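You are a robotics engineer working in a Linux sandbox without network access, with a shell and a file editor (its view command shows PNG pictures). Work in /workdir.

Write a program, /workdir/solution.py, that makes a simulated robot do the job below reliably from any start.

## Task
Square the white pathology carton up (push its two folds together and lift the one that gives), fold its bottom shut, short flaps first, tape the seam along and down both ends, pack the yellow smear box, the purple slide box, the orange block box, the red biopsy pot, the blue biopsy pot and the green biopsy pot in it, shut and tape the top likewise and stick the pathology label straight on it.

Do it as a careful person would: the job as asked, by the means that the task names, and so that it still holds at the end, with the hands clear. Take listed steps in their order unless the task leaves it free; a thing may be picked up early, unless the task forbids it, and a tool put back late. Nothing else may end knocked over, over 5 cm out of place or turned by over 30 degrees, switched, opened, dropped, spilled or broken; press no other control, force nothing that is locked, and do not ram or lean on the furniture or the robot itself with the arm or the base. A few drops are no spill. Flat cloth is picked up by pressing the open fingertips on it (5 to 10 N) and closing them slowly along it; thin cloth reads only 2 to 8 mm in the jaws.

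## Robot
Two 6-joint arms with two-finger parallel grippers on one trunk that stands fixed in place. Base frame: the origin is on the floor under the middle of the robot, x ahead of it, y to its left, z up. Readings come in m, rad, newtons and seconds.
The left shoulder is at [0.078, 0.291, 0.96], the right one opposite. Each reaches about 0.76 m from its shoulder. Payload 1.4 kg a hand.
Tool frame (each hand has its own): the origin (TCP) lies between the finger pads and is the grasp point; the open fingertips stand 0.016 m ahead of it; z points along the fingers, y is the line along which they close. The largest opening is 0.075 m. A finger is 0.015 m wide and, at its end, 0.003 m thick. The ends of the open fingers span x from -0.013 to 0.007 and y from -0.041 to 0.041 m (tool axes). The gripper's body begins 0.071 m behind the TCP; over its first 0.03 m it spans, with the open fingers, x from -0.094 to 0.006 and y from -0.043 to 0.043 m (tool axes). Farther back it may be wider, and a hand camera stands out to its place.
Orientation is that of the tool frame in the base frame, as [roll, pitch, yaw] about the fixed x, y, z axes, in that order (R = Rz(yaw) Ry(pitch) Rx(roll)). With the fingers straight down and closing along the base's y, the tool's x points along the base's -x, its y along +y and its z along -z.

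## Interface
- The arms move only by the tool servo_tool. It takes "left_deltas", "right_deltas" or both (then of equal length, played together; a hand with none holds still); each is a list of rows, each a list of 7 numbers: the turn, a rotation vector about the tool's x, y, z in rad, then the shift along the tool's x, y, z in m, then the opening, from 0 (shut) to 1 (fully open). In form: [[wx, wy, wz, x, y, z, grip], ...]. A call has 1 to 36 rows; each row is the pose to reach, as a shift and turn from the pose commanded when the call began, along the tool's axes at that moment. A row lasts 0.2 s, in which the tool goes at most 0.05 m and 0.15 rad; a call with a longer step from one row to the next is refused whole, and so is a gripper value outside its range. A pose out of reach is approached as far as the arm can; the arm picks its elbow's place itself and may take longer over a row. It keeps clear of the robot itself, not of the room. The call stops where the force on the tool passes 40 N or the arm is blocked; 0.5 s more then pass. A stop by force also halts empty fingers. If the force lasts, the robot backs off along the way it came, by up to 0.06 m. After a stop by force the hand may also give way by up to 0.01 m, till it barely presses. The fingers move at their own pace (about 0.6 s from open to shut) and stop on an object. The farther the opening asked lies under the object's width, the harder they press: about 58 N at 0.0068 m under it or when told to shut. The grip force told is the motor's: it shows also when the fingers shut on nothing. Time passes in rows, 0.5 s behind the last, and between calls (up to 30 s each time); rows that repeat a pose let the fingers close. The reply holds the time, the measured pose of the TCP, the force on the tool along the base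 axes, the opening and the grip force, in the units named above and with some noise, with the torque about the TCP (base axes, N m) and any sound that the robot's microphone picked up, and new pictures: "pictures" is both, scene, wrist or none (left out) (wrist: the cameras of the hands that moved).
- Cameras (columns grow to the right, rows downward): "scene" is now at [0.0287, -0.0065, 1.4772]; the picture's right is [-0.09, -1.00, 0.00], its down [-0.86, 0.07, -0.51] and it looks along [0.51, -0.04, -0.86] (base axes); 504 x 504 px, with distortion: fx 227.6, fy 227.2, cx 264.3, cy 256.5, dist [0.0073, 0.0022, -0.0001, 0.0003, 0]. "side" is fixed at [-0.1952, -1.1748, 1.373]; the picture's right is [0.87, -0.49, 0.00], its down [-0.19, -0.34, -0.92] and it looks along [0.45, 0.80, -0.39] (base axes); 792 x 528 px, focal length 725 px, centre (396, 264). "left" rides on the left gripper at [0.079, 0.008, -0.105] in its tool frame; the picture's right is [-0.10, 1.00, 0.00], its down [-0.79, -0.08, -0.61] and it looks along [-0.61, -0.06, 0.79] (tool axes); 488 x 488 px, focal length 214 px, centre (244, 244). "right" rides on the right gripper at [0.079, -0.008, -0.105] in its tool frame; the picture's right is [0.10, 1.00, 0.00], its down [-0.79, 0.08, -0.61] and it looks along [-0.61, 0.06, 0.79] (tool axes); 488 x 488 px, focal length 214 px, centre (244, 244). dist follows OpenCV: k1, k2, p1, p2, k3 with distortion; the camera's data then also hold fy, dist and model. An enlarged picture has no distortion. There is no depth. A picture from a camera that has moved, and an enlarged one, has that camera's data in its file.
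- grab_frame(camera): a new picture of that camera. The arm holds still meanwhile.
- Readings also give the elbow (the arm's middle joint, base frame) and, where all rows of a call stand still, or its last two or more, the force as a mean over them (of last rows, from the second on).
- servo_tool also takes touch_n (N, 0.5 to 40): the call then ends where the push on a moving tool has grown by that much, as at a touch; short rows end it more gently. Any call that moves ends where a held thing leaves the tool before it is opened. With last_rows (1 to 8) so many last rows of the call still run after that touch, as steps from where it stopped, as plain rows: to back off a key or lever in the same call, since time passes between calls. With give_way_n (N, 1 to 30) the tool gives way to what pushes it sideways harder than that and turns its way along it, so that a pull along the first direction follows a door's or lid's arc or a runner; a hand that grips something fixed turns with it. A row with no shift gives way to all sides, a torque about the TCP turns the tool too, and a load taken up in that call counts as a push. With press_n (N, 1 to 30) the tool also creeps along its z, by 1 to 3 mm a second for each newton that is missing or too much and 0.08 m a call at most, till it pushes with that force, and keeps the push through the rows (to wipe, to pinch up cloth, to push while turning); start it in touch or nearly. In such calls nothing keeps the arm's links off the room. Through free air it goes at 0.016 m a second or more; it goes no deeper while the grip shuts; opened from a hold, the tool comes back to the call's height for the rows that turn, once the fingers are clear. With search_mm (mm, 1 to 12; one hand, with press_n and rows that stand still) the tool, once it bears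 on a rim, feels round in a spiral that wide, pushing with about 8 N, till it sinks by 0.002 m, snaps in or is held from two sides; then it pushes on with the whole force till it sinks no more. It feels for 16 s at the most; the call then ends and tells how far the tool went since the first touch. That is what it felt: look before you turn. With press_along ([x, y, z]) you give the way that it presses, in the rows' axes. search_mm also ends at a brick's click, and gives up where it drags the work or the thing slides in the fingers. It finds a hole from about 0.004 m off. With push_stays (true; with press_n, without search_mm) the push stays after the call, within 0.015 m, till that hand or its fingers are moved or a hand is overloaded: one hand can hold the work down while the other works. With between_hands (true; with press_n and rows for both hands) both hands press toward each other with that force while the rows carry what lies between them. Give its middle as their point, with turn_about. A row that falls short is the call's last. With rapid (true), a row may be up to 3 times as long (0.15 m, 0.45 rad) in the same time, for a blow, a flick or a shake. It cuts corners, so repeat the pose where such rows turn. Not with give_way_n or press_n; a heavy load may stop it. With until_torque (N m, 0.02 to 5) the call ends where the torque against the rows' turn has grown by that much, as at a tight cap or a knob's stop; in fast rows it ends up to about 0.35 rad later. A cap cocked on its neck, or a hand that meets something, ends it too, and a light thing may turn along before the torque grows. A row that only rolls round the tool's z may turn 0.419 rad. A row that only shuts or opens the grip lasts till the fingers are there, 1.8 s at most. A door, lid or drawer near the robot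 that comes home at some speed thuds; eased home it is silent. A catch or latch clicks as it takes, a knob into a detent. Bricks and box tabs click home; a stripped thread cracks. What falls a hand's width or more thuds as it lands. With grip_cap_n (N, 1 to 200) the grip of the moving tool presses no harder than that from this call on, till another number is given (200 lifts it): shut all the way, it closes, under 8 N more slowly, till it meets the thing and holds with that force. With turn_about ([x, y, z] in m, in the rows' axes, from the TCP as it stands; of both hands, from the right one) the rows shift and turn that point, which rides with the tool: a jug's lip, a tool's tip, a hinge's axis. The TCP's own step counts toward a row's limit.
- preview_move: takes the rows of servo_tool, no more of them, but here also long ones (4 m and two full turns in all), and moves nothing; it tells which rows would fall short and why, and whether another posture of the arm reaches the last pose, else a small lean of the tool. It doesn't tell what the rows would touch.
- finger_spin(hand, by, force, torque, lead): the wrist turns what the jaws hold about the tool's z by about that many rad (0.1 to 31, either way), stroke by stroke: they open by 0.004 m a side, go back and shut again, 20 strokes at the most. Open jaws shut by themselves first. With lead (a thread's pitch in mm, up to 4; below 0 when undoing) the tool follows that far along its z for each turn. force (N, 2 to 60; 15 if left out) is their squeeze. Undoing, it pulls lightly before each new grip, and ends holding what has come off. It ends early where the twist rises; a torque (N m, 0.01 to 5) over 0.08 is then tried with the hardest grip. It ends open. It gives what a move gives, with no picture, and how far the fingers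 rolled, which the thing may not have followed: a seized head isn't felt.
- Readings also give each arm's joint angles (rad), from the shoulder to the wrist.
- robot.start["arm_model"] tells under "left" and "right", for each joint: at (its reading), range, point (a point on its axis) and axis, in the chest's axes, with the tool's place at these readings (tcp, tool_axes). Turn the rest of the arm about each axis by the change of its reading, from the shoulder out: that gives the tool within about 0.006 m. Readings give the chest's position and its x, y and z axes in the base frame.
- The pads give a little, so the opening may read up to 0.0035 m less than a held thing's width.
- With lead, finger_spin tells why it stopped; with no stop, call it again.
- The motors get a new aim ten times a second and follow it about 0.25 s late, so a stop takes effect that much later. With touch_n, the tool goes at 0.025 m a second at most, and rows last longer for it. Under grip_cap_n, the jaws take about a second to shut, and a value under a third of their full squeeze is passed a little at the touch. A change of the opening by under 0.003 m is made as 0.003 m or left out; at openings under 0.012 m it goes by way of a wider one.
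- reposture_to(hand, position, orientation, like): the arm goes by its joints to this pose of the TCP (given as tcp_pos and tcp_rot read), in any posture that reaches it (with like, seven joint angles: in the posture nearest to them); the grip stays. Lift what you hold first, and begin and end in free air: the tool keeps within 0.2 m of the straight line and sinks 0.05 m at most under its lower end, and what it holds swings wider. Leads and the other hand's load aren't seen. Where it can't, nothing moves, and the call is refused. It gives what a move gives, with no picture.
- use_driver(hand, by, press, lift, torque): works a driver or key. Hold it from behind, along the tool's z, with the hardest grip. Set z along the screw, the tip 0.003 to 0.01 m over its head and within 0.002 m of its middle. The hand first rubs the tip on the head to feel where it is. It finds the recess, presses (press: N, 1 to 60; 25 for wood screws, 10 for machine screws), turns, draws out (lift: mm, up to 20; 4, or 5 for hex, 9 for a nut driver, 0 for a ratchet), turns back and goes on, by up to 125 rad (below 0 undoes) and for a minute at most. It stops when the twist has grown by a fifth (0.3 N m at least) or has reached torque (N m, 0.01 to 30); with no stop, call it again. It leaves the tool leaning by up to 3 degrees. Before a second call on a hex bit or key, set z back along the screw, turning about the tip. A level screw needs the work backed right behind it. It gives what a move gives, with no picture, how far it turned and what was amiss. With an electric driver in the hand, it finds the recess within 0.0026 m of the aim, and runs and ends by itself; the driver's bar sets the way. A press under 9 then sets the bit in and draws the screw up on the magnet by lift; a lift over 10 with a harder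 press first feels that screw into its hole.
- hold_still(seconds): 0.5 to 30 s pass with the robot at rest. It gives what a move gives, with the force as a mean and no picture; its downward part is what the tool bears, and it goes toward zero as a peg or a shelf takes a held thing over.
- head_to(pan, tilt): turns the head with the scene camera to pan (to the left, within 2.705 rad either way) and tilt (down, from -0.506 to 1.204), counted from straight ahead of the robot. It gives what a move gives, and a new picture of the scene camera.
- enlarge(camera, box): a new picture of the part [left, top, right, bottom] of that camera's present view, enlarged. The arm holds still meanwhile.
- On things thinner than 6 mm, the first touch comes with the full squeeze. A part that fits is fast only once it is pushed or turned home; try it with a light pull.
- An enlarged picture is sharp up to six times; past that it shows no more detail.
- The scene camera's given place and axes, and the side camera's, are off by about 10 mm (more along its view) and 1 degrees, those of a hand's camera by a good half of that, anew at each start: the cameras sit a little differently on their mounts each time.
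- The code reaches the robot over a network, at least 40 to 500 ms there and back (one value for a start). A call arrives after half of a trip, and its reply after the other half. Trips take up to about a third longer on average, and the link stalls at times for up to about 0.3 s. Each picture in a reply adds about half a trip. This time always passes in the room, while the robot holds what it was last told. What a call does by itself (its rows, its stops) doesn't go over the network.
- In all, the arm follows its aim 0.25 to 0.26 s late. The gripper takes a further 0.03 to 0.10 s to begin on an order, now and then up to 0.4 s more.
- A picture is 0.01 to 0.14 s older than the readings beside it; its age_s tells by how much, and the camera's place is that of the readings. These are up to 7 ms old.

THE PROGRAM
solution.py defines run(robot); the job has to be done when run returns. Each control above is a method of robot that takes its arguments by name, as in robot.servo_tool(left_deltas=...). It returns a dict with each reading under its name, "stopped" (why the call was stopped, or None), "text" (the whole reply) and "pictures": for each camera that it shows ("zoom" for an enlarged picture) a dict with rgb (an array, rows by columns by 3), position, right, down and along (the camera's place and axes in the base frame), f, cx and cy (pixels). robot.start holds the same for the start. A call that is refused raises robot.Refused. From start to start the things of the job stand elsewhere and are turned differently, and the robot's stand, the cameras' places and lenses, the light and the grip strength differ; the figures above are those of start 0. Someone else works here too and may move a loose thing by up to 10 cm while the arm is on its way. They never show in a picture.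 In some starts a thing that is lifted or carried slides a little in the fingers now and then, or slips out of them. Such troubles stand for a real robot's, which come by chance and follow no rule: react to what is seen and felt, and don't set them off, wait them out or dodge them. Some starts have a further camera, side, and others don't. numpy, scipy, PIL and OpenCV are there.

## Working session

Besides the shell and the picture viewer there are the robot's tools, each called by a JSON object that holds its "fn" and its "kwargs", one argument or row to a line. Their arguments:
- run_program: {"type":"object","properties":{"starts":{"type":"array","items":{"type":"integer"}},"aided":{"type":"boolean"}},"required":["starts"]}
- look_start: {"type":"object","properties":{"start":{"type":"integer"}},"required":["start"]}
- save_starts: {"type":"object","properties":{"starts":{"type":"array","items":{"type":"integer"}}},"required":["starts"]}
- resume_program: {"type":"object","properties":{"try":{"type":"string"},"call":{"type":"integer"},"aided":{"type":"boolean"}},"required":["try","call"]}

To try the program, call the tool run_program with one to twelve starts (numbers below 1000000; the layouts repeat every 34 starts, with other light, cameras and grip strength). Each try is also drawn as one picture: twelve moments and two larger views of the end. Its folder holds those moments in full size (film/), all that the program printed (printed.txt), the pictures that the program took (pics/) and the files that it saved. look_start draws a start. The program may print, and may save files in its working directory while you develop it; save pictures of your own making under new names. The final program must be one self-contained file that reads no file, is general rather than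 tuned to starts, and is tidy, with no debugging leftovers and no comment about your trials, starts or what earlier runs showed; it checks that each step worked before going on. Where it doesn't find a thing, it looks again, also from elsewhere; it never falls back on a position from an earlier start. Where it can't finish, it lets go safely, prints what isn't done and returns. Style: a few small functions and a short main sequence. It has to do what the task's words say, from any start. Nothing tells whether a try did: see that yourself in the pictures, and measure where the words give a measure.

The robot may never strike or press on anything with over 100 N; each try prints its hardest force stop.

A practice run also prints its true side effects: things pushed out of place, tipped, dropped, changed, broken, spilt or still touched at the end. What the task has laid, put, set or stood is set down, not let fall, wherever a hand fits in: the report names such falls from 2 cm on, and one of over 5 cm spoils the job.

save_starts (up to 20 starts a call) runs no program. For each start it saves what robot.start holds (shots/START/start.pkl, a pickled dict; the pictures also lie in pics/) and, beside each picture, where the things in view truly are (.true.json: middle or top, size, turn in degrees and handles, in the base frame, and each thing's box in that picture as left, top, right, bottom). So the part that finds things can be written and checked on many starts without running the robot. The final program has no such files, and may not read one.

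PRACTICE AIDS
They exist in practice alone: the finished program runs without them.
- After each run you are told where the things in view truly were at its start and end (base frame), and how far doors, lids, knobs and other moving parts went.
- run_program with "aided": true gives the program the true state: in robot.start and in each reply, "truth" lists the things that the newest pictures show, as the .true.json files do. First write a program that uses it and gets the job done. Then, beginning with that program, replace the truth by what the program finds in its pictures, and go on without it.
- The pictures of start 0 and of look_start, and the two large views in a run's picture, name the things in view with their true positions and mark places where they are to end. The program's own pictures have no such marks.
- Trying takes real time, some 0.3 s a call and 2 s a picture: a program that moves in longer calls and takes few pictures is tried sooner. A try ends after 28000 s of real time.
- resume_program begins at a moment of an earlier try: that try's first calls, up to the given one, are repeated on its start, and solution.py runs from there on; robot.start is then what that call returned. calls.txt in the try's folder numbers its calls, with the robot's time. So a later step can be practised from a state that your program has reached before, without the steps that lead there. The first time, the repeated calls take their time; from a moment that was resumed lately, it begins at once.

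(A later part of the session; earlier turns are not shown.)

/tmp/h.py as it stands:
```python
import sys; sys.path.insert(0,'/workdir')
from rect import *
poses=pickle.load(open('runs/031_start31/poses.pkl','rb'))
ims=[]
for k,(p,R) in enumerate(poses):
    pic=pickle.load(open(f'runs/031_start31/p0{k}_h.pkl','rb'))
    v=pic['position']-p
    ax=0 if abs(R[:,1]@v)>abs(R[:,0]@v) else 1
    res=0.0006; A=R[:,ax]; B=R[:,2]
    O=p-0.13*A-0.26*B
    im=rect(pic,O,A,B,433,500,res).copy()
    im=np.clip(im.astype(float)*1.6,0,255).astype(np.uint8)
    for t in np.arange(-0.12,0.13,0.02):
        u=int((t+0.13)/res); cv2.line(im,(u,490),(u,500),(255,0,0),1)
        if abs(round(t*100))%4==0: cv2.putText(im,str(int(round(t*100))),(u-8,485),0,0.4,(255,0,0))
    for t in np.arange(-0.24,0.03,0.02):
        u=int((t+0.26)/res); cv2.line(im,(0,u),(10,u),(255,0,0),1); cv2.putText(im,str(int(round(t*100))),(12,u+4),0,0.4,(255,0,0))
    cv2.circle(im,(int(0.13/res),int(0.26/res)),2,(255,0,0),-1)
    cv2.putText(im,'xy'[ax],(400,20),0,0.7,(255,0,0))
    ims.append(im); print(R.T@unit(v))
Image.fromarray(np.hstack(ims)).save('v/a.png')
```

```bash
cd /workdir && cat src/d_tape.py src/e_pack.py src/f_label.py
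```

```text
# ---------------------------------------------------------------- the tape

GRIPPED = np.diag([1., -1, -1])
TAPING_HOLD = 0.05, GRIPPED
ROLLER = np.array([0.2345, -0.034, 0])


def gun_shape(place, axes):
    """Spheres that cover the tape gun, for a tool that is at place on its handle with these axes."""
    roll = [((0.126 + 0.04 * cosd(a), 0.025 + 0.04 * sind(a), z) for z in (-0.015, 0.015)) for a in range(0, 360, 45)]
    shape = beads(((-0.05, 0, 0), (0.07, 0, 0), 0.015), ((0.2345, -0.034, -0.016), (0.2345, -0.034, 0.016), 0.013),
                  ((0.07, 0, -0.023), (0.23, -0.03, -0.023), 0.006), *[(*ends, 0.014) for ends in roll])
    return np.column_stack([(shape[:, :3] - [place, 0, 0]) @ axes, shape[:, 3]])


def on_handle(gun, place, axes, up=0):
    """The right hand's pose on the handle of the lying gun."""
    return gun.at(place, 0, up), gun.axes @ axes


def handle_leeway(bot, place, axes, *guns):
    return bot.leeway('right', [on_handle(gun, place, axes, up) for gun in guns for up in (0, 0.05)], 0.9, GUN)


def carrying(bot, *guns):
    """The hold (place, axes) from behind the handle with which the hand best reaches the gun at these poses."""
    holds = {pitch: (0.03, lean(*np.eye(3)[:2], pitch)) for pitch in (0, 15, -15, 30, -30, 42)}
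    return holds[max(holds, key=lambda pitch: handle_leeway(bot, *holds[pitch], *guns) - abs(pitch) / 4000)]


def take_gun(bot, scene, hold):
    """Lift the gun by its handle; hold gives the hold for the gun's pose."""
    arm = bot.arm['right']
    arm.tip = np.zeros(3)
    for _ in range(3):
        gun = approach(bot, scene.find_gun, lambda gun: {'right': (*on_handle(gun, *hold(gun), 0.05), 0.9)},
                       lambda: scene.close_up('right', gun_wire, scene.gun))
        scene.hold = place, axes = hold(gun)
        bot.go('right', *on_handle(gun, place, axes), speed=0.06)
        bot.settle('right')
        bot.go('right', grip=0, rest=4, grip_cap_n=200)
        if arm.holds(0.022):
            arm.take(4.1, np.array([0.117 - place, 0.01, 0]) @ axes, gun_shape(place, axes))
            bot.go('right', *on_handle(gun, place, axes, 0.035), speed=0.08)
            if arm.holds(0.022):
                for name in GUN:
                    del bot.things[name]
                return
        arm.drop()
        bot.move({'right': [(None, None, 0.9), (None,), on_handle(gun, place, axes, 0.06)]})
    raise Trouble('the tape gun does not stay in the hand')


def lay_gun(bot, scene, gun):
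    put_down(bot, 'right', *on_handle(gun, *scene.hold), 0.8)
    scene.expect_gun(gun)


def gun_rest(bot, scene):
    """A free place where the hand can lay the gun down and take it the other way round."""
    arm = bot.arm['right']
    radius, facing, roll = grid(np.arange(0.24, 0.45, 0.02), np.arange(-90, 50, 3), [-104, -90, -76, 76, 90, 104]).T
    places = np.column_stack([arm.chain.points[0, :2] + radius[:, None] * np.column_stack([cosd(facing), sind(facing)]), facing + roll])
    points = np.vstack([patch(0.06, 0.055) + [0.13, 0.025, 0], patch(0.04, 0.025) + [0.21, -0.025, 0], patch(0.06, 0.025)]) + (TABLE + 0.025) * Z
    work = [scene.spot(pose).block(0.085, 0.125, 0, 1) for pose in (FOLDING, TAPING)]
    room = scene.room(poses_spread(places, points), np.arange(len(points)) < 81, [scene.box.block(0.08, 0.115, -1, 1), bot.things['feeder'], *work])
    cost = 10 * (0.045 - room).clip(0) + 0.2 * np.linalg.norm(places[:, :2] - scene.home.top[:2], axis=1)
    with arm.bare():
        for values in places[cost.argsort()[:400]]:
            gun = Pose(values, values[2], TABLE + 0.029)
            if all(handle_leeway(bot, *hold, gun) > 0.003 for hold in (TAPING_HOLD, scene.hold)):
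                dev('rest', gun.values, room[(places == values).all(1)][0])
                return gun
    raise Trouble('there is no room to turn the tape gun')


def turn_gun(bot, scene):
    """Lay the gun so that the hand can take it the other way round, which the wrist needs for taping."""
    take_gun(bot, scene, lambda gun: carrying(bot, gun))
    scene.home = scene.home if scene.rest else scene.gun
    scene.rest = gun_rest(bot, scene)
    lay_gun(bot, scene, scene.rest)


def fetch_gun(bot, scene):
    def hold(gun):
        if handle_leeway(bot, *TAPING_HOLD, gun) < -0.012:
            raise Unseen('the tape gun does not lie ready')
        return TAPING_HOLD

    try:
        take_gun(bot, scene, hold)
    except Unseen:
        turn_gun(bot, scene)
        take_gun(bot, scene, hold)


def return_gun(bot, scene):
    """Put the gun back where it lay when it was first taken."""
    for _ in range(3):
        take_gun(bot, scene, lambda gun: carrying(bot, gun, scene.home))
        lay_gun(bot, scene, scene.home)
        bot.park()
        if scene.find_gun().off(scene.home) < 0.045:
            return
    raise Trouble('the tape gun is not back in its place')


def roll_along(bot, stops, into, force, drag=NO_PUSH):
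    """Roll the tape on along a face through the stops (p, R), at the depth that is felt."""
    arm = bot.arm['right']
    for p, R in stops:
        bot.go('right', p + into * ((arm.goal - p) @ into), R, push=force * into + drag, speed=0.04, rest=0)
        arm.learn(into)
        dev('roll', arm.at - p)
        if abs((arm.goal - p) @ into) > 0.03:
            raise Trouble('the roller lost the carton')


def tape(bot, scene):
    """Run one strip up the right end, along the seam and down the left end, and cut it."""
    left, right = bot.arm['left'], bot.arm['right']
    bot.park('right')
    box = hold_shut(bot, scene)
    fetch_gun(bot, scene)
    U, V = box.U, box.V
    right.tip, lie = GRIPPED @ (ROLLER - [TAPING_HOLD[0], 0, 0]), GRIPPED

    def gun(tilt):
        return turn(np.radians(np.interp(tilt, [38, 55], [0, 7])) * V) @ np.column_stack([-Z, -V, -U]) @ yawed(tilt) @ lie.T

    def at(v, z):
        return box.at(0, v, z)

    bot.travel('right', box.at(-0.1, -0.17, -0.01), gun(-25), speed=0.18)
    middle, lie = scene.sight_gun(*TAPING_HOLD)
    right.tip, lie = middle + lie @ ROLLER, GRIPPED @ turn(turn_of(GRIPPED @ lie) / 2)
    dev('roller')
    bot.go('right', at(-0.155, -0.047), gun(-25), speed=0.1)
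    bot.settle('right', tries=3)
    bot.go('right', at(-0.128, -0.05), speed=0.04)
    roll_along(bot, [(at(-0.125, z), gun(-25)) for z in (-0.05, -0.04, -0.03, -0.02, -0.01)], V, 7)
    p = right.goal
    bot.move({'right': [(p + 0.01 * Z, None, None, 4 * V), (p + 0.02 * Z, None, None, V), (p + 0.034 * Z + 0.004 * V, None, None, NO_PUSH)]}, speed=0.03)
    bot.settle('right', within=0.006)
    bot.go('right', p + 0.034 * Z + 0.024 * V, speed=0.03)
    bot.settle('right', within=0.006)
    roll_along(bot, [(at(-0.098, 0.014), gun(-25))], -Z, 3)
    roll_along(bot, [(at(v, 0.014), gun(-25)) for v in (-0.096, -0.08, -0.06, -0.04, -0.02)], -Z, 8)
    askew = box.moved(0, 0, 0, -18)
    bot.move({'left': [(None, None, None, NO_PUSH), (left.goal + 0.025 * Z,), (box.at(0.063, 0.05, 0.03), lean(-askew.V, askew.U, 48, -40), 0),
                       (box.at(0.063, 0.05, 0.015),)]}, speed=0.08)
    bot.settle('left')
    bot.move({'left': [(box.at(0.063, 0.05, 0.003),), (None, None, None, -18 * Z)]}, speed=0.04)
    dev('beside')
    roll_along(bot, [(at(v, 0.014), gun(tilt)) for v, tilt in ((0, -20), (0.02, -10), (0.04, 0), (0.06, 15), (0.08, 28), (0.098, 38))], -Z, 8)
    p = right.goal
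    steep = max(tilt for tilt in (46, 50, 54, 58, 62) if tilt == 46 or right.reaches((at(0.11, -0.065), gun(tilt)), (at(0.13, -0.02), gun(tilt))))
    dev('say', 'steep', steep)
    bot.move({'right': [(p + 0.008 * V, None, None, -3 * Z), (p + 0.02 * V, None, None, NO_PUSH), (p + 0.036 * V - 0.006 * Z, gun(46))]}, speed=0.03)
    bot.track([{'right': (p + 0.034 * V - 0.032 * Z, gun(steep), None, NO_PUSH)}], speed=0.03, within=0.003, most=3)
    dev('roll', right.at - right.goal)
    dev('say', right.push, (p - box.top) @ box.axes)
    down = (right.goal - box.top)[2]
    bot.go('left', push=4 * V - 18 * Z)
    roll_along(bot, [(at(0.125, down), gun(steep))], -V, 2, -1.5 * Z)
    roll_along(bot, [(at(0.125, down - z), gun(steep)) for z in (0, 0.01, 0.02, 0.03, 0.04)], -V, 6, -1.5 * Z)
    dev('rolled')
    for tilt in (48, 40, 32, 24):
        bot.go('right', R=gun(tilt), push=-4 * V, spin=0.3)
        dev('cut', tilt)
        if bot.heard('snap'):
            break
    bot.move({'right': [(None, None, None, NO_PUSH), (right.goal + 0.02 * V, gun(42)), (right.goal + 0.02 * V + 0.1 * Z, gun(20))]}, speed=0.08)
    dev('taped')
    scene.expect_box(box, 0, [90] * 4)
    bot.move({'left': [(None, None, None, NO_PUSH), (left.goal + 0.04 * (Z + U),)]})
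    bot.park('left')
    lay_gun(bot, scene, scene.rest)


# ---------------------------------------------------------------- the contents

PAD = np.array([-0.005, 0, 0.004])
# For each thing: its place in the carton (u, v), the hand's pitch and tilt there, and how far ahead of its middle it is held.
BERTHS = {'yellow smear box': (0.034, -0.025, 11, 13, 0.029), 'purple slide box': (-0.034, -0.025, 11, -13, 0.029),
          'orange block box': (0.032, -0.074, 38, 13, 0), 'red biopsy pot': (-0.033, -0.072, 37, -12, 0),
          'blue biopsy pot': (0.033, -0.071, 36, 12, 0), 'green biopsy pot': (-0.033, -0.071, 36, -12, 0)}


def item_grasp(bot, item, name):
    """The left hand's pose on a thing, with room round the hand and as near as can be to the pitch that it will have in the carton."""
    (length, width, _), (*_, pitch, _, ahead) = ITEMS[name][1], BERTHS[name]
    angles, tilts = (np.arange(0, 360, 20), [0]) if length == width else ([0, 180], [-24, -12, 0, 12, 24])
    best = -0.1, None
    for angle, more, tilt in sorted(grid(angles, [-20, -10, 0, 10, 20, 27, 34], tilts), key=lambda way: np.hypot(*way[1:])):
        way, cost = Pose(item.top, angle + item.angle * (length > width), item.top[2]), (more ** 2 + tilt ** 2) / 30000
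        p, R = way.at(ahead, 0, -0.004), lean(way.U, way.V, pitch + more, tilt)
        if 0.015 - cost > best[0]:
            best = max(best, (bot.leeway('left', [(p, R), (p + 0.06 * Z, R)], (width + 0.022) / 0.075, [name]) - cost, p, R), key=lambda grasp: grasp[0])
    if best[1] is None:
        raise Trouble(f'the {name} is out of reach')
    dev('more', name, best)
    return best[1:]


def take_item(bot, scene, name):
    arm, size = bot.arm['left'], ITEMS[name][1]

    def over(item):
        p, R = item_grasp(bot, item, name)
        return {'left': (p + 0.05 * Z, R, (size[1] + 0.022) / 0.075)}

    arm.tip = PAD
    item = approach(bot, lambda: scene.find_item(name), over,
                    lambda: scene.close_up('left', lambda values: item_wire(values, size), scene.items[name]), scene.items[name])
    bot.go('left', arm.goal - 0.05 * Z, speed=0.06)
    bot.settle('left')
    bot.go('left', grip=0, rest=7, grip_cap_n=10)
    dev('peek', 'gripped', arm.at, 0.3)
    corners = item.spread(grid(*[[0.012 - s / 2, s / 2 - 0.012] for s in size[:2]], [0.012 - size[2]]))
    arm.take(0.4, NO_PUSH, np.column_stack([(corners - arm.p) @ arm.R, [0.013] * 4]))
    del bot.things[name]
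    if arm.holds(size[1]):
        bot.go('left', arm.goal + 0.06 * Z)
    if not arm.holds(size[1]):
        raise Trouble(f'the {name} is not in the hand')


def put_item(bot, scene, name):
    """Lower the held thing down the middle of the carton, lean it toward its place and set it down."""
    arm, (_, width, height), (u, v, pitch, tilt, _) = bot.arm['left'], ITEMS[name][1], BERTHS[name]
    low = (height - 0.004) * cosd(tilt) + width / 2 * sind(abs(tilt))

    def way_down(box):
        steps = [(0, -0.065, 0.24, 38, 0), (0, -0.065, 0.15, 38, 0), (0, min(v, -0.052), 0.1, max(pitch + 6, 33), 0),
                 (0.6 * u, min(v, -0.04), 0.056, max(pitch + 6, 27), 0.7 * tilt), (u, v, low, pitch, tilt)]
        return [(box.at(u, v, z - 0.096), lean(-box.V, box.U, pitch, tilt), None) for u, v, z, pitch, tilt in steps]

    way = way_down(approach(bot, scene.find_box, lambda box: {'left': way_down(box)[0]}, lambda: scene.box_close_up('left')))
    for part in (way[1:3], way[3:4]):
        bot.move({'left': part}, speed=0.08, spin=0.4)
        bot.settle('left', within=0.003, tries=1)
    bot.move({'left': way[4:]}, speed=0.04, spin=0.3)
    dev('peek', 'low', arm.at, 0.3, 'left')
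    if not arm.holds(width):
        raise Trouble(f'the {name} has slipped out of the hand')
    arm.drop()
    bot.go('left', grip=(width + 0.009) / 0.075, rest=4, grip_cap_n=200)
    bot.move({'left': [(arm.goal - 0.02 * arm.R[:, 2],), way[2], *way[1::-1]]}, speed=0.1)
    dev('peek', 'packed', arm.at, 0.3, 'left')
    dev('items')


def pack(bot, scene):
    """The hand reaches the middle and one end of the carton's floor, so the carton is turned half round for the last two things."""
    for name in ITEMS:
        if name == 'blue biopsy pot':
            shift_box(bot, scene, FOLDING.moved(0.02, 0, 0, 85), 0.05)
            scene.expect_box(scene.box.moved(0, 0, 0, -180))
            shift_box(bot, scene, FOLDING.moved(0, 0, 0, -8))
            bot.park('right')
            dev('turned')
        take_item(bot, scene, name)
        put_item(bot, scene, name)
    bot.park()


# ---------------------------------------------------------------- the label

LABEL_U = -0.034


def label_grip(along, bend):
    """Tool frame that pinches the end of a label, from its left a little, and bends that end up."""
    ahead, up = cosd(bend) * along - sind(bend) * Z, sind(bend) * along + cosd(bend) * Z
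    z = cosd(20) * ahead - sind(20) * np.cross(Z, along)
    return frame(z, np.cross(up, z))


def take_label(bot, scene):
    """Pinch the label's free end, as flat as the arm can, and peel it off."""
    arm = bot.arm['right']

    def way_in(label):
        for bend in (40, 48, 56, 64, 72):
            R = label_grip(label.U, bend)
            p = label.at(0.014 * cosd(bend) + 0.018 * sind(bend) - 0.057, 0, 0.018 * cosd(bend) - 0.014 * sind(bend))
            way = [(p - back * R[:, 2] + up * Z, R, 0.8) for back, up in ((0.04, 0.03), (0.03, 0), (0, 0))]
            postures = [arm.posture(*pose[:2]) for pose in way + [(p + 0.13 * Z + 0.03 * label.U, R)]]
            if all(q is not None and arm.chain.slack(q) > 0.05 and bot.clearance('right', q, 0.8, ['feeder']) > 0.005 for q in postures):
                dev('say', 'bend', bend)
                return way
        raise Trouble('the label is out of reach')

    bot.park()
    arm.tip = TIP
    label = approach(bot, scene.find_label, lambda label: {'right': way_in(label)[0]}, lambda: scene.close_up('right', label_wire, scene.label))
    bot.move({'right': way_in(label)[1:]}, speed=0.05)
    bot.settle('right')
    dev('peek', 'at', arm.at, 0.16, 'side')
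    bot.go('right', grip=0.35, grip_cap_n=200)
    bot.go('right', arm.goal + 0.012 * Z, grip=0, rest=5)
    dev('peek', 'shut', arm.at, 0.16, 'side')
    bot.go('right', arm.goal + 0.118 * Z + 0.03 * label.U, speed=0.05)
    dev('peek', 'up', arm.at - 0.03 * Z, 0.2, 'side')
    arm.take(0, NO_PUSH, beads(*[(TIP + across, TIP + across + 0.1 * np.array([sind(20), 0, cosd(20)]), 0.015)
                                 for across in np.outer([-0.03, 0.03], [cosd(20), 0, -sind(20)])]))


def stick_label(bot, scene):
    """Set the label's far end on the near flap, lower the rest and draw the fingers out from under it."""
    arm = bot.arm['right']

    def laid(box, slope, up=0):
        return box.at(LABEL_U, 0.057 - 0.099 * cosd(slope), 0.004 + 0.099 * sind(slope) + up), label_grip(box.V, 45), 0

    box = approach(bot, scene.find_box, lambda box: {'right': laid(box, 52, 0.025)})
    arm.drop()
    shift, twist = scene.sight_label(arm.goal, box.V, 52)
    dev('say', shift, twist, str(bot.T['pathology label']))
    way = [(p - shift, turn(-twist) @ R) for p, R, _ in [laid(box, 52, 0.012)] + [laid(box, slope) for slope in (52, 40, 28, 16, 6)]]
    bot.move({'right': way[:1]}, speed=0.05)
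    bot.settle('right', within=0.0015, tries=3)
    bot.move({'right': way[1:]}, speed=0.03)
    dev('peek', 'laid', box.top, 0.3, 'side')
    bot.go('right', grip=0.25, rest=4)
    out = arm.goal - 0.035 * unit(arm.R[:, 2] * [1, 1, 0])
    bot.move({'right': [(out,), (out + 0.04 * Z,)]}, speed=0.04)
    bot.park()


def rub_label(bot, scene):
    """Press the label on in its middle, then rub it all over with the fingertips."""
    arm = bot.arm['left']
    arm.tip = TIP
    label = approach(bot, scene.find_stuck_label, lambda label: {'left': (label.at(0, 0, 0.03), lean(-label.U, -label.V, 30), 0)})
    bot.move({'left': [(label.at(0, 0, 0.002),), (None, None, None, -7 * Z)]}, speed=0.04)
    strokes = [(-0.05, 0), (0.05, 0)] + [(u * way, v) for v, way in ((0.026, 1), (0.009, -1), (-0.009, 1), (-0.026, -1)) for u in (0.05, -0.05)]
    bot.move({'left': [(label.at(u, v, 0.002),) for u, v in strokes]}, speed=0.04)
    dev('peek', 'rubbed', label.top, 0.3, 'side')
    bot.move({'left': [(None, None, None, NO_PUSH), (arm.goal + 0.05 * Z,)]}, speed=0.06)
    bot.park()
    if abs(wrap(scene.find_stuck_label().angle - scene.box.angle - 90)) > 5:
        raise Trouble('the label is not straight')
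    dev('say', str(bot.T['pathology label']))
```

```bash
cd /workdir && cat src/y_steps.py src/z_main.py src/final.py h.py src/b_eyes.py
```

```text
# ---------------------------------------------------------------- the job

def survey(bot, scene):
    bot.park()
    scene.calibrate()
    scene.survey()
    for h in HANDS:
        scene.calibrate_hand(h)


def withdraw(bot, scene):
    """Stop pressing, let go and bring the hands clear."""
    bot.move({h: [(arm.at, None, None, NO_PUSH)] for h, arm in bot.arm.items()})
    for h, arm in bot.arm.items():
        if arm.weight:
            raise Trouble('a thing is still in the hand')
        if arm.at[2] < 1.0 and abs(arm.at[1]) < 0.5:
            bot.go(h, grip=max(arm.grip, 0.3), rest=3, grip_cap_n=200)
            bot.go(h, arm.goal - 0.04 * arm.R[:, 2] + 0.02 * Z, speed=0.08)
    bot.park()


def persist(bot, scene, step, tries=3):
    for bot.tries in range(tries):
        try:
            return step(bot, scene)
        except Trouble as trouble:
            dev('retry', trouble)
            if bot.tries == tries - 1:
                raise
            withdraw(bot, scene)


def once(step, tries=1):
    return lambda bot, scene: persist(bot, scene, step, tries)


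STEPS = [('survey', survey), ('square', once(square_up, 6)),
         ('stand', lambda bot, scene: stand_up(bot, scene, UPTURNED)),
         ('shorts', once(fold_short_flaps, 3)), ('gunturn', turn_gun),
         ('longs', once(fold_long_flaps, 3)), ('tape', tape), ('tipover', tip_over),
         ('stand2', lambda bot, scene: stand_up(bot, scene, UPRIGHT)),
         ('pack', pack), ('shorts2', once(fold_short_flaps, 3)),
         ('longs2', once(fold_long_flaps, 3)), ('tape2', tape), ('gunback', return_gun),
         ('turn', turn_box), ('peel', take_label), ('stick', stick_label), ('rub', rub_label)]


def gather(bot, scene):
    import pickle
    bot.park()
    scene.calibrate()
    scene.survey()
    flat, out = scene.box, {'truth': dict(bot.T), 'start': {k: v for k, v in bot.robot.start.items() if k != 'pictures'}, 'flat': scene.box}
    for h in HANDS:
        arm, chance, postures = bot.arm[h], np.random.default_rng(0), []
        for yaw, pitch, tilt, far, du, dv in chance.uniform((-110, -15, -55, 0.24, -0.05, -0.05), (110, 75, 55, 0.36, 0.05, 0.05), (600, 6)):
            R = lean(*yawed(yaw).T[:2], pitch, tilt)
            q = arm.chain.solve(flat.at(du, dv, 0) - R @ (far * np.array([-0.5, 0, 0.86]) + [0.079, 0, -0.105]), R)
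            if q is not None and arm.chain.slack(q) > 0.1 and bot.clearance(h, q, 1) > 0.04 and (arm.chain.pose(q)[0] + R @ [0.079, 0, -0.105])[2] > TABLE + 0.14:
                postures.append(q)
        chosen = postures[:1]
        while len(chosen) < 24:
            chosen.append(max(postures, key=lambda q: np.linalg.norm((np.array(chosen) - q) * [1.5, 1.5, 1.5, 1, 1, 0.7], axis=1).min()))
        out[h] = []
        for q in sorted(chosen, key=lambda q: q[5]):
            try:
                bot.travel(h, *arm.chain.pose(q), 1)
            except Trouble:
                continue
            bot.move({h: [(None,)]})
            view = scene.hand_view(h)
            out[h].append(dict(pic=view.picture, blind=view.blind, q=arm.q, reading=arm.reading, way=arm.way, joints=bot.last[h + '_joint angles'],
                               force=np.r_[bot.last[h + '_force'], bot.last[h + '_ft_torque']]))
        bot.park()
    out['after'] = scene.find_flat()
    pickle.dump(out, open('gather.pkl', 'wb'))


# ---------------------------------------------------------------- the job

def survey(bot, scene):
    bot.park()
    scene.calibrate()
    scene.survey()
    for h in HANDS:
        scene.calibrate_hand(h)


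def shut_and_tape(bot, scene):
    shift_box(bot, scene, TAPING)
    fold_long_flaps(bot, scene)
    tape(bot, scene)


JOB = [('finding the things', [survey]),
       ('squaring the carton up', [square_up, lambda bot, scene: stand_up(bot, scene, UPTURNED)]),
       ('shutting and taping the bottom', [fold_short_flaps, turn_gun, shut_and_tape]),
       ('packing', [tip_over, lambda bot, scene: stand_up(bot, scene, UPRIGHT), pack]),
       ('shutting and taping the top', [fold_short_flaps, shut_and_tape, return_gun]),
       ('labelling', [turn_box, take_label, stick_label, rub_label])]


def run(robot):
    bot = Bot(robot)
    scene = Scene(bot)
    for k, (_, steps) in enumerate(JOB):
        try:
            for step in steps:
                step(bot, scene)
        except (Trouble, robot.Refused) as trouble:
            print(f'Stopped: {trouble}. Not done:', ', '.join(name for name, _ in JOB[k:]))
            return
"""dev harness"""
import os, sys, pickle, json, time, traceback
from PIL import Image
import main as m
from main import *
np.set_printoptions(precision=3, suppress=True, linewidth=200)
def ii(v): return '[' + ' '.join(str(int(round(x))) for x in np.ravel(v)) + ']'
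def short(n): return n.replace('white pathology carton', 'C')
def conf(): return json.load(open('/workdir/conf.json'))
G = {}
import builtins
def print(*a, loud=False, **k):
    if 'bot' in G and not G['bot'].fake or G.get('live'):
        with open('log.txt', 'a') as f: builtins.print(*a, file=f, **k)
        if not loud: return
    builtins.print(*a, **k)
def talks(stage): t = conf()['talk']; return stage in t or 'all' in t
def line(up=2):
    f = sys._getframe(up)
    while f.f_code.co_name in ('call', 'go', 'both', 'track', 'move', 'travel', 'approach', 'park', 'play', '<listcomp>', 'settle'): f = f.f_back
    return f'{f.f_code.co_name[:8]}:{f.f_lineno}'
class DevBot(Bot):
    def __init__(self, robot):
        self.n = 0; self.T = {'pathology label': {}, 'C left wall': {}}; self.fresh = []; self.stage = ''; self.worst = {}; self.pn = 0
        Bot.__init__(self, robot); self.upd(robot.start); self.side = robot.start['pictures'].get('side')
    @property
    def fake(self): return isinstance(self.robot, Fake)
    def upd(self, r):
        if r.get('pictures') and r.get('truth') is not None:
            self.fresh = [short(t['name']) for t in r['truth']]
            for t in r['truth']: self.T[short(t['name'])] = t
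    def call(self, name, **kw):
        if not hasattr(self, 'real'): self.real = {h: a.reading for h, a in self.arm.items()}; self.J = []
        before = {h: a.q for h, a in self.arm.items()}; reply = Bot.call(self, name, **kw); self.n += 1; self.upd(reply)
        if name == 'servo_tool' and not self.fake:
            for h, a in self.arm.items():
                rows = []
                if h + '_deltas' in kw:
                    p, R = self.real[h]; q = a.q
                    for d in kw[h + '_deltas'][::-1]: q = a.told.near(p + R @ d[3:6], R @ turn(d[:3]), q, 6)[0]; rows.insert(0, q)
                    d = kw[h + '_deltas'][-1]; self.real[h] = p + R @ d[3:6], R @ turn(d[:3])
                if reply['stopped']: self.real[h] = a.reading
                if rows: self.J.append(dict(n=self.n, h=h, stage=self.stage, line=line(), rows=np.array(rows), q=a.q, q0=before[h], wanted=a.wanted, bend=a.bend, way=a.way, push=a.push, weight=a.weight, centre=a.centre, w=np.r_[reply[h + '_force'], reply[h + '_ft_torque']], t=reply['time'], stop=reply['stopped']))
        odd = [l for l in reply.get('text', '').split('\n') if l and not l.startswith(('time', 'left_', 'right_', 'chest', 'head', 'left joints', 'right joints', 'heard', 'stops so far'))]
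        if odd and name not in ('enlarge', 'grab_frame', 'head_to'): print('   NOTE', self.n, self.stage, str(odd)[:200], loud=True)
        if name == 'servo_tool' and not self.fake:
            with open('trace.txt', 'a') as f:
                builtins.print(self.n, self.stage, line(), *[h[0] + ii(a.at * 1000) + 'e' + ii((a.at - a.goal) * 1000) + 'F' + ii(a.push) + f'w{a.width * 1000:.0f} q' + ii(a.q * 100) + ii((a.q - a.wanted) * 100) for h, a in self.arm.items() if h + '_deltas' in kw], self.sounds(), file=f)
        if self.heard('thud') or self.heard('crack'): print('   SOUND', self.n, self.stage, self.sounds(), loud=True)
        return reply
    def move(self, paths, **kw):
        ok = Bot.move(self, paths, **kw)
        if self.fake:
            for h in paths:
                but = [k for k in self.things if k in ('carton', 'table', *G.get('skip', ()))] + (list(GUN) if line().startswith(('take_gun', 'lay_gun')) else list(ITEMS) if line().startswith('take_ite') else ['feeder'] if line().startswith('take_lab') else [])
                g = float(self.clearance(h, self.arm[h].wanted, but=but)); s = self.arm[h].chain.slack(self.arm[h].wanted)
                if os.environ.get('GAPS'): print(line(), h[0], round(g, 3), round(s, 2), end=' | ')
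                for key, val in ((h[0] + 'gap', g), (h[0] + 'slack', s)):
                    if val < self.worst.get(key, (9,))[0]: self.worst[key] = (round(float(val), 3), line())
        return ok
    def route(self, h, goal, grip, but):
        if os.environ.get('NOROUTE'): return goal[None]
        a = self.arm[h]; w = Bot.route(self, h, goal, grip, but); extra = np.linalg.norm(np.diff(np.vstack([a.wanted, w]), axis=0), axis=1).sum() - np.linalg.norm(goal - a.wanted)
        if extra > max(0.8, self.worst.get('detour', (0,))[0]): self.worst['detour'] = (round(float(extra), 1), line())
        return w
    def sounds(self): return ' '.join(l[7:] for l in self.last['text'].split('\n') if l.startswith('heard'))
    def angles(self):
        T = self.T; return ' '.join(f"{''.join(w[0] for w in k.split()[1:])}={T[k]['now']:.0f}" for k in sorted(self.fresh) if 'now' in T[k] and k.startswith('C '))
    def save(self, name, rgb, **data):
        Image.fromarray(rgb).save(f'p{self.pn:03d}_{name}.png')
        if data: pickle.dump(dict(data, truth={k: self.T[k] for k in self.fresh}, q={h: (a.q, a.width) for h, a in self.arm.items()}, stage=self.stage), open(f'p{self.pn:03d}_{name}.pkl', 'wb'))
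        self.pn += 1
def peek(name, P, size=0.5, cam='side'):
    bot, scene = G['bot'], G['scene']; P = np.array(P, float)
    if cam in HANDS: pic = bot.call('grab_frame', camera=cam)['pictures'][cam]
    elif cam == 'side' and bot.side:
        v = View(bot.side, np.zeros(6)); u, w = v.project(P); H, W = v.rgb.shape[:2]; h = min(size / 2 / v.pixel_size(P), W / 2 - 1); hv = h * H / W
        u = np.clip(u, h, W - h); w = np.clip(w, hv, H - hv); pic = bot.call('enlarge', camera=cam, box=[int(u - h), int(w - hv), int(u + h), int(w + hv)])['pictures']['zoom']
    else: pic = scene.look(P, size).picture
    bot.save(name, pic['rgb'], pic=pic, mount=scene.mounts, gains=scene.gains, box=scene.box)
def draw(view, out, col=(255, 0, 255)):
    img = np.ascontiguousarray(view.rgb.clip(0, 255).astype(np.uint8)); i, s, n = view.marks(*out)
    for u, v in view.project(between(out[0], i, s)): cv2.circle(img, (int(u + .5), int(v + .5)), 1, col, -1)
    return img
def dev(tag, *x):
    bot, scene = G['bot'], G['scene']; talk = talks(bot.stage)
    if tag == 'miss':
        if x[1] / 0.03 * 57.3 > max(3, bot.worst.get('dev', (0,))[0]): bot.worst['dev'] = (round(x[1] / 0.03 * 57.3), x[0][0] + line(3))
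        return
    if tag == 'more':
        more = round(np.degrees(np.arccos(-x[1][2][2, 2])) * np.sign(-x[1][2][2, 0]) - BERTHS[x[0]][2])
        if abs(more) > 10: bot.worst['more ' + x[0][:3]] = (more, '')
        return
    if tag == 'rest' and (talk or bot.fake): bot.worst['rest'] = (ii(x[0] * [100, 100, 1]), round(float(x[1]), 3))
    if tag == 'say' and str(x[0]) == 'bend' and x[1] > 48 and bot.fake: bot.worst['bend'] = (x[1], '')
    if tag == 'say' and str(x[0]) == 'steep' and x[1] < 55 and bot.fake: bot.worst['bend'] = (x[1], 'steep')
    if tag == 'way' and bot.fake:
        if x[0] < 7 or x[2][2] != 48 or x[2][0] != x[2][1]: bot.worst[f'more way{len(bot.worst)}'] = (x[0], x[1][0] + ii(x[2]))
        return
    if tag == 'retry':
        tb = [t for t in traceback.extract_tb(x[0].__traceback__) if t.name not in ('staged', '<lambda>', 'go', 'both', 'move', 'travel', 'reach', 'route', '<listcomp>', 'persist', 'play')]
        if bot.fake: raise x[0]
        print('   RETRY', bot.n, bot.stage, ' '.join(f'{t.name[:8]}:{t.lineno}' for t in tb), str(x[0])[:60], loud=True); return
    if bot.fake: return
    if tag == 'way': print('   way', *x); return
    if tag == 'gape':
        scene.look(scene.box.top, 0.5); t = bot.T.get('C left wall', {})
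        print(f"   a{x[0]:.0f} F{x[1]:.0f} slip{x[2] * 1000:.0f} z{x[3][2] * 1000:.0f} ={t.get('now', -1):.0f}", end=''); return
    if tag == 'fit':
        name, view, wire, values, seen, found = x; share = found.sum() / (seen.sum() + 1e-9)
        if name != 'carton': bot.save('fit_' + name.split()[0], draw(view, wire(values)), pic=view.picture, blind=view.blind, mount=scene.mounts, gains=scene.gains, values=values, box=scene.box, flaps=getattr(scene, 'flaps', None))
        if name != 'carton' and (talk and name != 'carton2' or share < 0.7): print('   fit', bot.pn - 1, name[:8], f'{share:.2f}/{seen.sum():.0f}', ii(values * (np.r_[1000, 1000, np.ones(len(values) - 2)] if name not in ('held', 'close') else 1000 if name == 'held' else [1000, 1000, 1, 1000])), bot.angles() if name == 'carton2' else '')
        return
    if tag == 'hand':
        h, shots, shift, values, share = x; print(f'[{h[0]} {share:.2f}', ii(shift * 1000), ii(np.degrees(values[:6]) * 10), ii(values[6:9] * 1000), end='] ')
        if talk: bot.save('hand', np.vstack([np.hstack([draw(v, flat_wire(np.r_[scene.box.values, 0]))[:330] for v, q in shots[k:k + 4]]) for k in (0, 4, 8)]))
        return
    if not talk or tag == 'rest': return
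    if tag == 'roll': print(ii(x[0] @ scene.box.axes * 1000) + bot.sounds()[:4], end=''); return
    if tag == 'say': print('  ', *[v if isinstance(v, str) else np.round(v, 3) for v in x]); return
    snd = bot.sounds(); offs = [h[0] + ii((a.at - a.goal) * 1000) for h, a in bot.arm.items() if a.push.any() or a.weight or a.error() > 0.004]
    if tag == 'items':
        print('  ', *[k.split()[0] + ii((np.array(bot.T[k]['centre']) - scene.box.top) @ scene.box.axes * 1000 + [0, 0, 96]) + f"t{bot.T[k].get('tilt', 0):.0f}" for k in ITEMS if k in bot.fresh and k not in bot.things]); return
    if tag == 'roller':
        a = bot.arm['right']; peek(tag, a.at + 0.08 * Z, 0.42, 'scene'); g = bot.T.get('red tape gun')
        if 'red tape gun' in bot.fresh:
            H, C = np.array(g['handles'][0]), np.array(g['centre']); mid, lie = G['hold']; R = a.rot @ lie; H0 = a.pos + a.rot @ mid; dH, dC = H - H0, C - H0 - R @ [0.0937, 0.016, 0]
            print('   true-model H, C, roller', *[ii(d @ scene.box.axes * 1000) for d in (dH, dC, dH + (dC - dH) * 2.5)])
        return
    if tag == 'peek': peek(*x); print('  ', bot.pn - 1, x[0], *offs[:1], end=''); return
    else: peek(tag, scene.box.top, 0.55)
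    t = bot.T.get('C', {}); print('  ', bot.pn - 1, tag, *[np.round(v, 3) for v in x], snd, bot.angles(), *((t['centre'], t['yaw'], t['tilt']) if 'C' in bot.fresh else ()), *offs)
m.dev = dev
class DevScene(Scene):
    def sight_gun(self, *a): G['hold'] = Scene.sight_gun(self, *a); return G['hold']
    def view(self, picture, *a):
        v = Scene.view(self, picture, *a); v.picture = picture; return v
class FakeScene(Scene):
    def calibrate(self): pass
    def calibrate_hand(self, h):
        for p, R in self.lookouts(h, self.box): self.bot.travel(h, p, R, 1)
        self.bot.park()
    def survey(self):
        D = pickle.load(open(f'/workdir/fake/{self.layout}.pkl', 'rb')); self.free, self.inside = D['free'], D['inside']
        self.expect_box(D['box']); self.home = self.expect_gun(D['gun']); self.expect_label(D['label'])
        for k, p in D['items'].items(): self.expect_item(k, p)
    def find_flat(self): return self.box
    def find_box(self, *a): return self.box
    def close_up(self, h, wire, pose): return pose
    def find_gun(self, hand=None): return self.gun
    def sight_gun(self, place, axes): lie = axes.T @ turn([0, 0.06, 0]); return -place * lie[:, 0], lie
    def find_label(self): return self.label
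    def sight_label(self, *a): return np.zeros(3), np.zeros(3)
    def find_stuck_label(self): return self.box.moved(-0.034, 0, 0.0025, 90)
    def find_item(self, name, hand=None): return self.items[name]
class Fake:
    class Refused(Exception): pass
    def __init__(self, start): self.start = start; self.bot = None
    def __getattr__(self, name):
        def f(**kw):
            r = dict(self.bot.last, stopped=None, truth=None, text='', pictures={})
            if name == 'servo_tool':
                for h in HANDS:
                    st = np.diff(np.vstack([np.zeros(7), kw.get(h + '_deltas', [[0] * 7])]), axis=0)
                    if np.linalg.norm(st[:, 3:6], axis=1).max() > 0.15 or np.linalg.norm(st[:, :3], axis=1).max() > 0.45: print('STEP too long', h, self.bot.stage)
            for h, a in self.bot.arm.items():
                p, R = a.told.pose(a.wanted); r[h + '_tcp_pos'] = p; r[h + '_tcp_rot'] = Rotation.from_matrix(R).as_euler('xyz'); r[h + '_joint angles'] = np.insert(a.wanted, 2, 0); r[h + '_gripper_width'] = 0.075 * a.grip
            return r
        return f
def staged(robot, layout=None, quiet=False):
    C = conf(); steps = list(m.STEPS); names = [n for n, f in steps]; fake = isinstance(robot, Fake); log = []
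    if C.get('only'): steps = [(n, getattr(m, n, None) or dict(steps)[n]) for n in C['only']]
    if C['from'] and not quiet:
        run, stage = C['from'].split(); bot, scene = pickle.load(open(f'/workdir/{run}/ck_{stage}.pkl', 'rb')); bot.robot = robot; bot.pn = 0
        if not C.get('only'): steps = steps[names.index(stage) + 1:]
        if fake: scene.__class__ = FakeScene
    else:
        bot = DevBot(robot); scene = (FakeScene if fake else DevScene)(bot); scene.layout = layout
    if fake: robot.bot = bot
    else: G['live'] = True
    G.update(bot=bot, scene=scene)
    if fake: m.Arm.holds = lambda *a: True; bot.dry = True
    for name, f in steps:
        bot.stage = name; bot.worst = {}; t = time.time()
        try: f(bot, scene)
        except Trouble as e:
            tb = [x for x in traceback.extract_tb(e.__traceback__) if x.name not in ('staged', '<lambda>', 'go', 'both', 'move', 'travel', 'reach', 'route', '<listcomp>')]
            msg = f"FAIL {name} {' '.join(f'{x.name[:8]}:{x.lineno}' for x in tb)} {e}"
            if quiet: return log + [msg]
            print(msg, 'call', bot.n, loud=True)
            if not fake: pickle.dump(bot.J, open('joints.pkl', 'wb'))
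            break
        if not fake: pickle.dump(bot.J, open('joints.pkl', 'wb')); bot.robot = None; pickle.dump((bot, scene), open(f'ck_{name}.pkl', 'wb')); bot.robot = robot
        if quiet: log += [f'{name} {k}={v[0]}@{v[1]}' for k, v in bot.worst.items() if k in ('bend', 'dev') or k.startswith('more') or k == 'detour' and v[0] > 2.5 or k == 'rest' and v[1] < 0.015 or k[1:] == 'gap' and v[0] < float(os.environ.get('G', -0.003)) or k[1:] == 'slack' and v[0] < float(os.environ.get('S', 0.01))]
        elif fake: print('==', name, *[f'{k}={v[0]}@{v[1]}' for k, v in bot.worst.items()], f'{time.time() - t:.1f}s')
        else: print(f'\n== {name} {bot.n}')
        if name == C['until']: break
    return log
def dry(n, quiet=True):
    import h
    return h.staged(h.Fake(pickle.load(open(f'/workdir/shots/{n}/start.pkl', 'rb'))), n, quiet)
if __name__ == '__main__':
    if sys.argv[1:] == ['all']:
        with multiprocessing.Pool(os.cpu_count()) as pool:
            for n, log in enumerate(pool.map(dry, range(34))):
                if log: print(n, *[l.replace("'", '') for l in log], sep=' | ')
    else: dry(int(sys.argv[1]) if len(sys.argv) > 1 else 31, False)


# ---------------------------------------------------------------- pictures

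BASE = np.zeros(3), np.eye(3)


def outline(*polygons):
    """The sides of polygons, as segments."""
    return np.concatenate([np.stack([p, np.roll(p, -1, 0)], 1) for p in map(np.asarray, polygons)])


def rectangle(centre, a, b):
    return np.asarray(centre) + np.array([[-1, -1], [1, -1], [1, 1], [-1, 1]]) @ np.array([a, b])


def circle(centre, radius, axes=np.eye(3), count=24):
    angles = np.arange(count) * 360 / count
    return centre + radius * np.column_stack([cosd(angles), sind(angles)]) @ axes.T[:2]


class View:
    """A picture and its camera. mount is the camera's own shift and turn; blind holds the spheres that cover the arms."""

    def __init__(self, picture, mount, blind=beads(), carrier=BASE):
        p, R = carrier
        self.given = R.T @ (picture['position'] - p), R.T @ np.column_stack([picture[k] for k in ('right', 'down', 'along')])
        self.focal = np.array([picture['f'], picture.get('fy', picture['f'])])
        self.centre = np.array([picture['cx'], picture['cy']]) - 0.5
        self.rgb, self.blind = picture['rgb'].astype(np.float32), blind
        self.tone = cv2.GaussianBlur(np.log(self.rgb + 15), (0, 0), 0.8)
        self.place(mount, carrier)

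    def place(self, mount, carrier=BASE):
        (eye, axes), (p, R) = self.given, carrier
        self.eye, self.axes = p + R @ (eye + axes @ mount[:3]), R @ axes @ turn(mount[3:])

    def project(self, points):
        local = (points - self.eye) @ self.axes
        return self.centre + self.focal * local[..., :2] / local[..., 2:]

    def on_level(self, pixels, z):
        rays = np.concatenate([(pixels - self.centre) / self.focal, np.ones(np.shape(pixels)[:-1] + (1,))], -1) @ self.axes.T
        return self.eye + rays * (z - self.eye[2]) / rays[..., 2:]

    def pixel_size(self, point):
        return (point - self.eye) @ self.axes[:, 2] / self.focal[0]

    def sample(self, image, pixels, border=cv2.BORDER_REPLICATE):
        flat = pixels.reshape(len(pixels), -1, 2).astype(np.float32)
        return cv2.remap(image, flat, None, cv2.INTER_LINEAR, borderMode=border).reshape(pixels.shape[:-1] + image.shape[2:])

    def shows(self, points, panels=np.zeros((0, 4, 3))):
        """Which points lie in the picture, and behind neither an arm nor one of these parallelograms."""
        pixels, rays = self.project(points), points - self.eye
        seen = ((pixels > 3) & (pixels < np.array(self.rgb.shape[1::-1]) - 4)).all(-1) & (rays @ self.axes[:, 2] > 0.03)
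        far, spheres = np.linalg.norm(rays, axis=1)[:, None], self.blind[:, :3] - self.eye
        along = rays @ spheres.T / far
        seen &= ~(((spheres ** 2).sum(1) - along ** 2 < self.blind[:, 3] ** 2) & (along > 0.04) & (along < far + self.blind[:, 3])).any(1)
        for corner, a, _, b in panels:
            basis = np.linalg.inv(np.column_stack([a - corner, b - corner, unit(np.cross(a - corner, b - corner))]))
            start, step = basis @ (self.eye - corner), rays @ basis.T
            t = -start[2] / step[:, 2]
            hit = start[:2] + t[:, None] * step[:, :2]
            seen &= ~((t > 0) & (t < 1 - 0.004 / far[:, 0]) & ((hit > -0.01) & (hit < 1.01)).all(1))
        return seen

    def marks(self, segments, panels):
        """Visible places on the segments: their segment, how far along it they lie, and the normal in the picture."""
        ends = self.project(segments)
        runs = ends[:, 1] - ends[:, 0]
        lengths = np.linalg.norm(runs, axis=1) + 1e-9
        counts = np.ceil(lengths.clip(0, 900) / 9).astype(int)
        index = np.repeat(np.arange(len(segments)), counts)
        share = np.concatenate([(np.arange(n) + 0.5) / n for n in counts])[:, None]
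        seen = self.shows(between(segments, index, share), panels)
        return index[seen], share[seen], (runs / lengths[:, None])[index[seen]] @ np.array([[0, 1], [-1, 0]])

    def edges(self, pixels, normals, reach):
        """For each place, how many pixels along its normal the best edge lies, and how strong that is."""
        steps = np.arange(-reach - 2, reach + 3)
        across = pixels[:, None] + steps[:, None] * normals[:, None]
        profile = np.mean([self.sample(self.tone, across + k * normals[:, None, ::-1] * [1, -1]) for k in (-2, 0, 2)], 0)
        slope = np.linalg.norm(profile[:, 2:] - profile[:, :-2], axis=-1)
        before, here, after = slope[:, :-2], slope[:, 1:-1], slope[:, 2:]
        best = ((here >= before) * (here >= after) * np.sqrt(here) * np.exp(-(steps[2:-2] / reach) ** 2)).argmax(1)
        before, here, after = (a[np.arange(len(best)), best] for a in (before, here, after))
        peak = (here >= before) & (here >= after)
        return best - reach + peak * 0.5 * (after - before) / (np.abs(2 * here - before - after) + 1e-6), here * peak

    def support(self, segments, panels, part):
        """How many places on a part of a wire model lie on clear edges, less half of those that do not."""
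        index, share, normals = self.marks(segments[part], panels)
        if not len(index):
            return 0
        strength = self.edges(self.project(between(segments[part], index, share)), normals, 2)[1]
        return (np.clip(strength / 0.15, 0, 1.2) - 0.2).sum()

    def search(self, shape, guess, span, swing):
        """The place (x, y, angle, ...) within span and swing of the guess where most of a wire model lies on edges."""
        step = max(0.004, span / 24)
        blur = step / self.pixel_size(np.r_[guess[:2], 0.8])
        dx, dy = (cv2.Sobel(self.tone, -1, *order) / 4 for order in ((1, 0), (0, 1)))
        maps = [np.clip(np.linalg.norm(dx * cosd(a) + dy * sind(a), axis=-1) / 0.08 - 0.4, 0, 1) *
                (np.linalg.norm(dx * cosd(a) + dy * sind(a), axis=-1) > 1.8 * np.linalg.norm(dx * sind(a) - dy * cosd(a), axis=-1))
                for a in range(0, 180, 15)]
        maps = np.array([cv2.GaussianBlur(cv2.dilate(cv2.medianBlur(m.astype(np.float32), 3), np.ones((1 + int(blur),) * 2)), (0, 0), blur / 2) for m in maps])
        maps[:, [0, -1]] = maps[:, :, [0, -1]] = 0
        line = np.arange(-span, span + step / 2, step)
        shifts = np.stack(np.meshgrid(line, line, [0]), -1).reshape(-1, 1, 3)
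        found = []
        for angle in guess[2] + np.arange(-swing, swing + 1, 3):
            values = np.r_[guess[:2], angle, guess[3:]]
            segments, panels = shape(values)
            index, share, normals = self.marks(segments, panels)
            pixels = np.clip(self.project(between(segments, index, share) + shifts).round().astype(int), 0, np.array(maps.shape[:0:-1]) - 1)
            scores = maps[np.round(bearing(normals.T) / 15).astype(int) % 12, pixels[..., 1], pixels[..., 0]].sum(1) / (len(index) + 20)
            values[:2] += shifts[scores.argmax(), 0, :2]
            found.append((scores.max(), values))
        return max(found, key=lambda pair: pair[0])[1]


def between(segments, index, share):
    return segments[index, 0] * (1 - share) + segments[index, 1] * share


def fit(shape, guess, spread, views, reaches=(10, 6, 4, 3)):
    """Draw a wire model onto the edges in the views. Gives its values, and for each segment its places seen and those found."""
    values, spread = np.array(guess, float), np.array(spread, float)
    for reach in reaches:
        segments, panels = shape(values)
        marks = [(view, *view.marks(segments, panels)) for view in views]
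        marks = [mark for mark in marks if len(mark[1])]
        if not marks:
            return values, np.zeros(len(segments)), np.zeros(len(segments))
        wanted, strength = np.hstack([view.edges(view.project(between(segments, i, s)), n, reach) for view, i, s, n in marks])

        def across(x):
            segments = shape(x)[0]
            return np.concatenate([(view.project(between(segments, i, s)) * n).sum(1) for view, i, s, n in marks])

        slopes = np.column_stack([across(values + 0.01 * d) - across(values - 0.01 * d) for d in np.diag(spread)]) / 0.02
        trust, step = np.clip(strength / 0.06 - 0.5, 0, 1), np.zeros(len(values))
        for scale in np.geomspace(reach, reach / 4, 6):
            weighted = slopes.T * trust / (1 + ((wanted - slopes @ step) / scale) ** 2) ** 2 / 4
            step = np.linalg.solve(weighted @ slopes + np.eye(len(step)), weighted @ wanted + (guess - values) / spread)
        values = values + step * spread
    index = np.concatenate([mark[1] for mark in marks])
    found = (trust > 0.2) & (np.abs(wanted - slopes @ step) < 2)
    return values, np.bincount(index, minlength=len(segments)), np.bincount(index, found, len(segments))
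```

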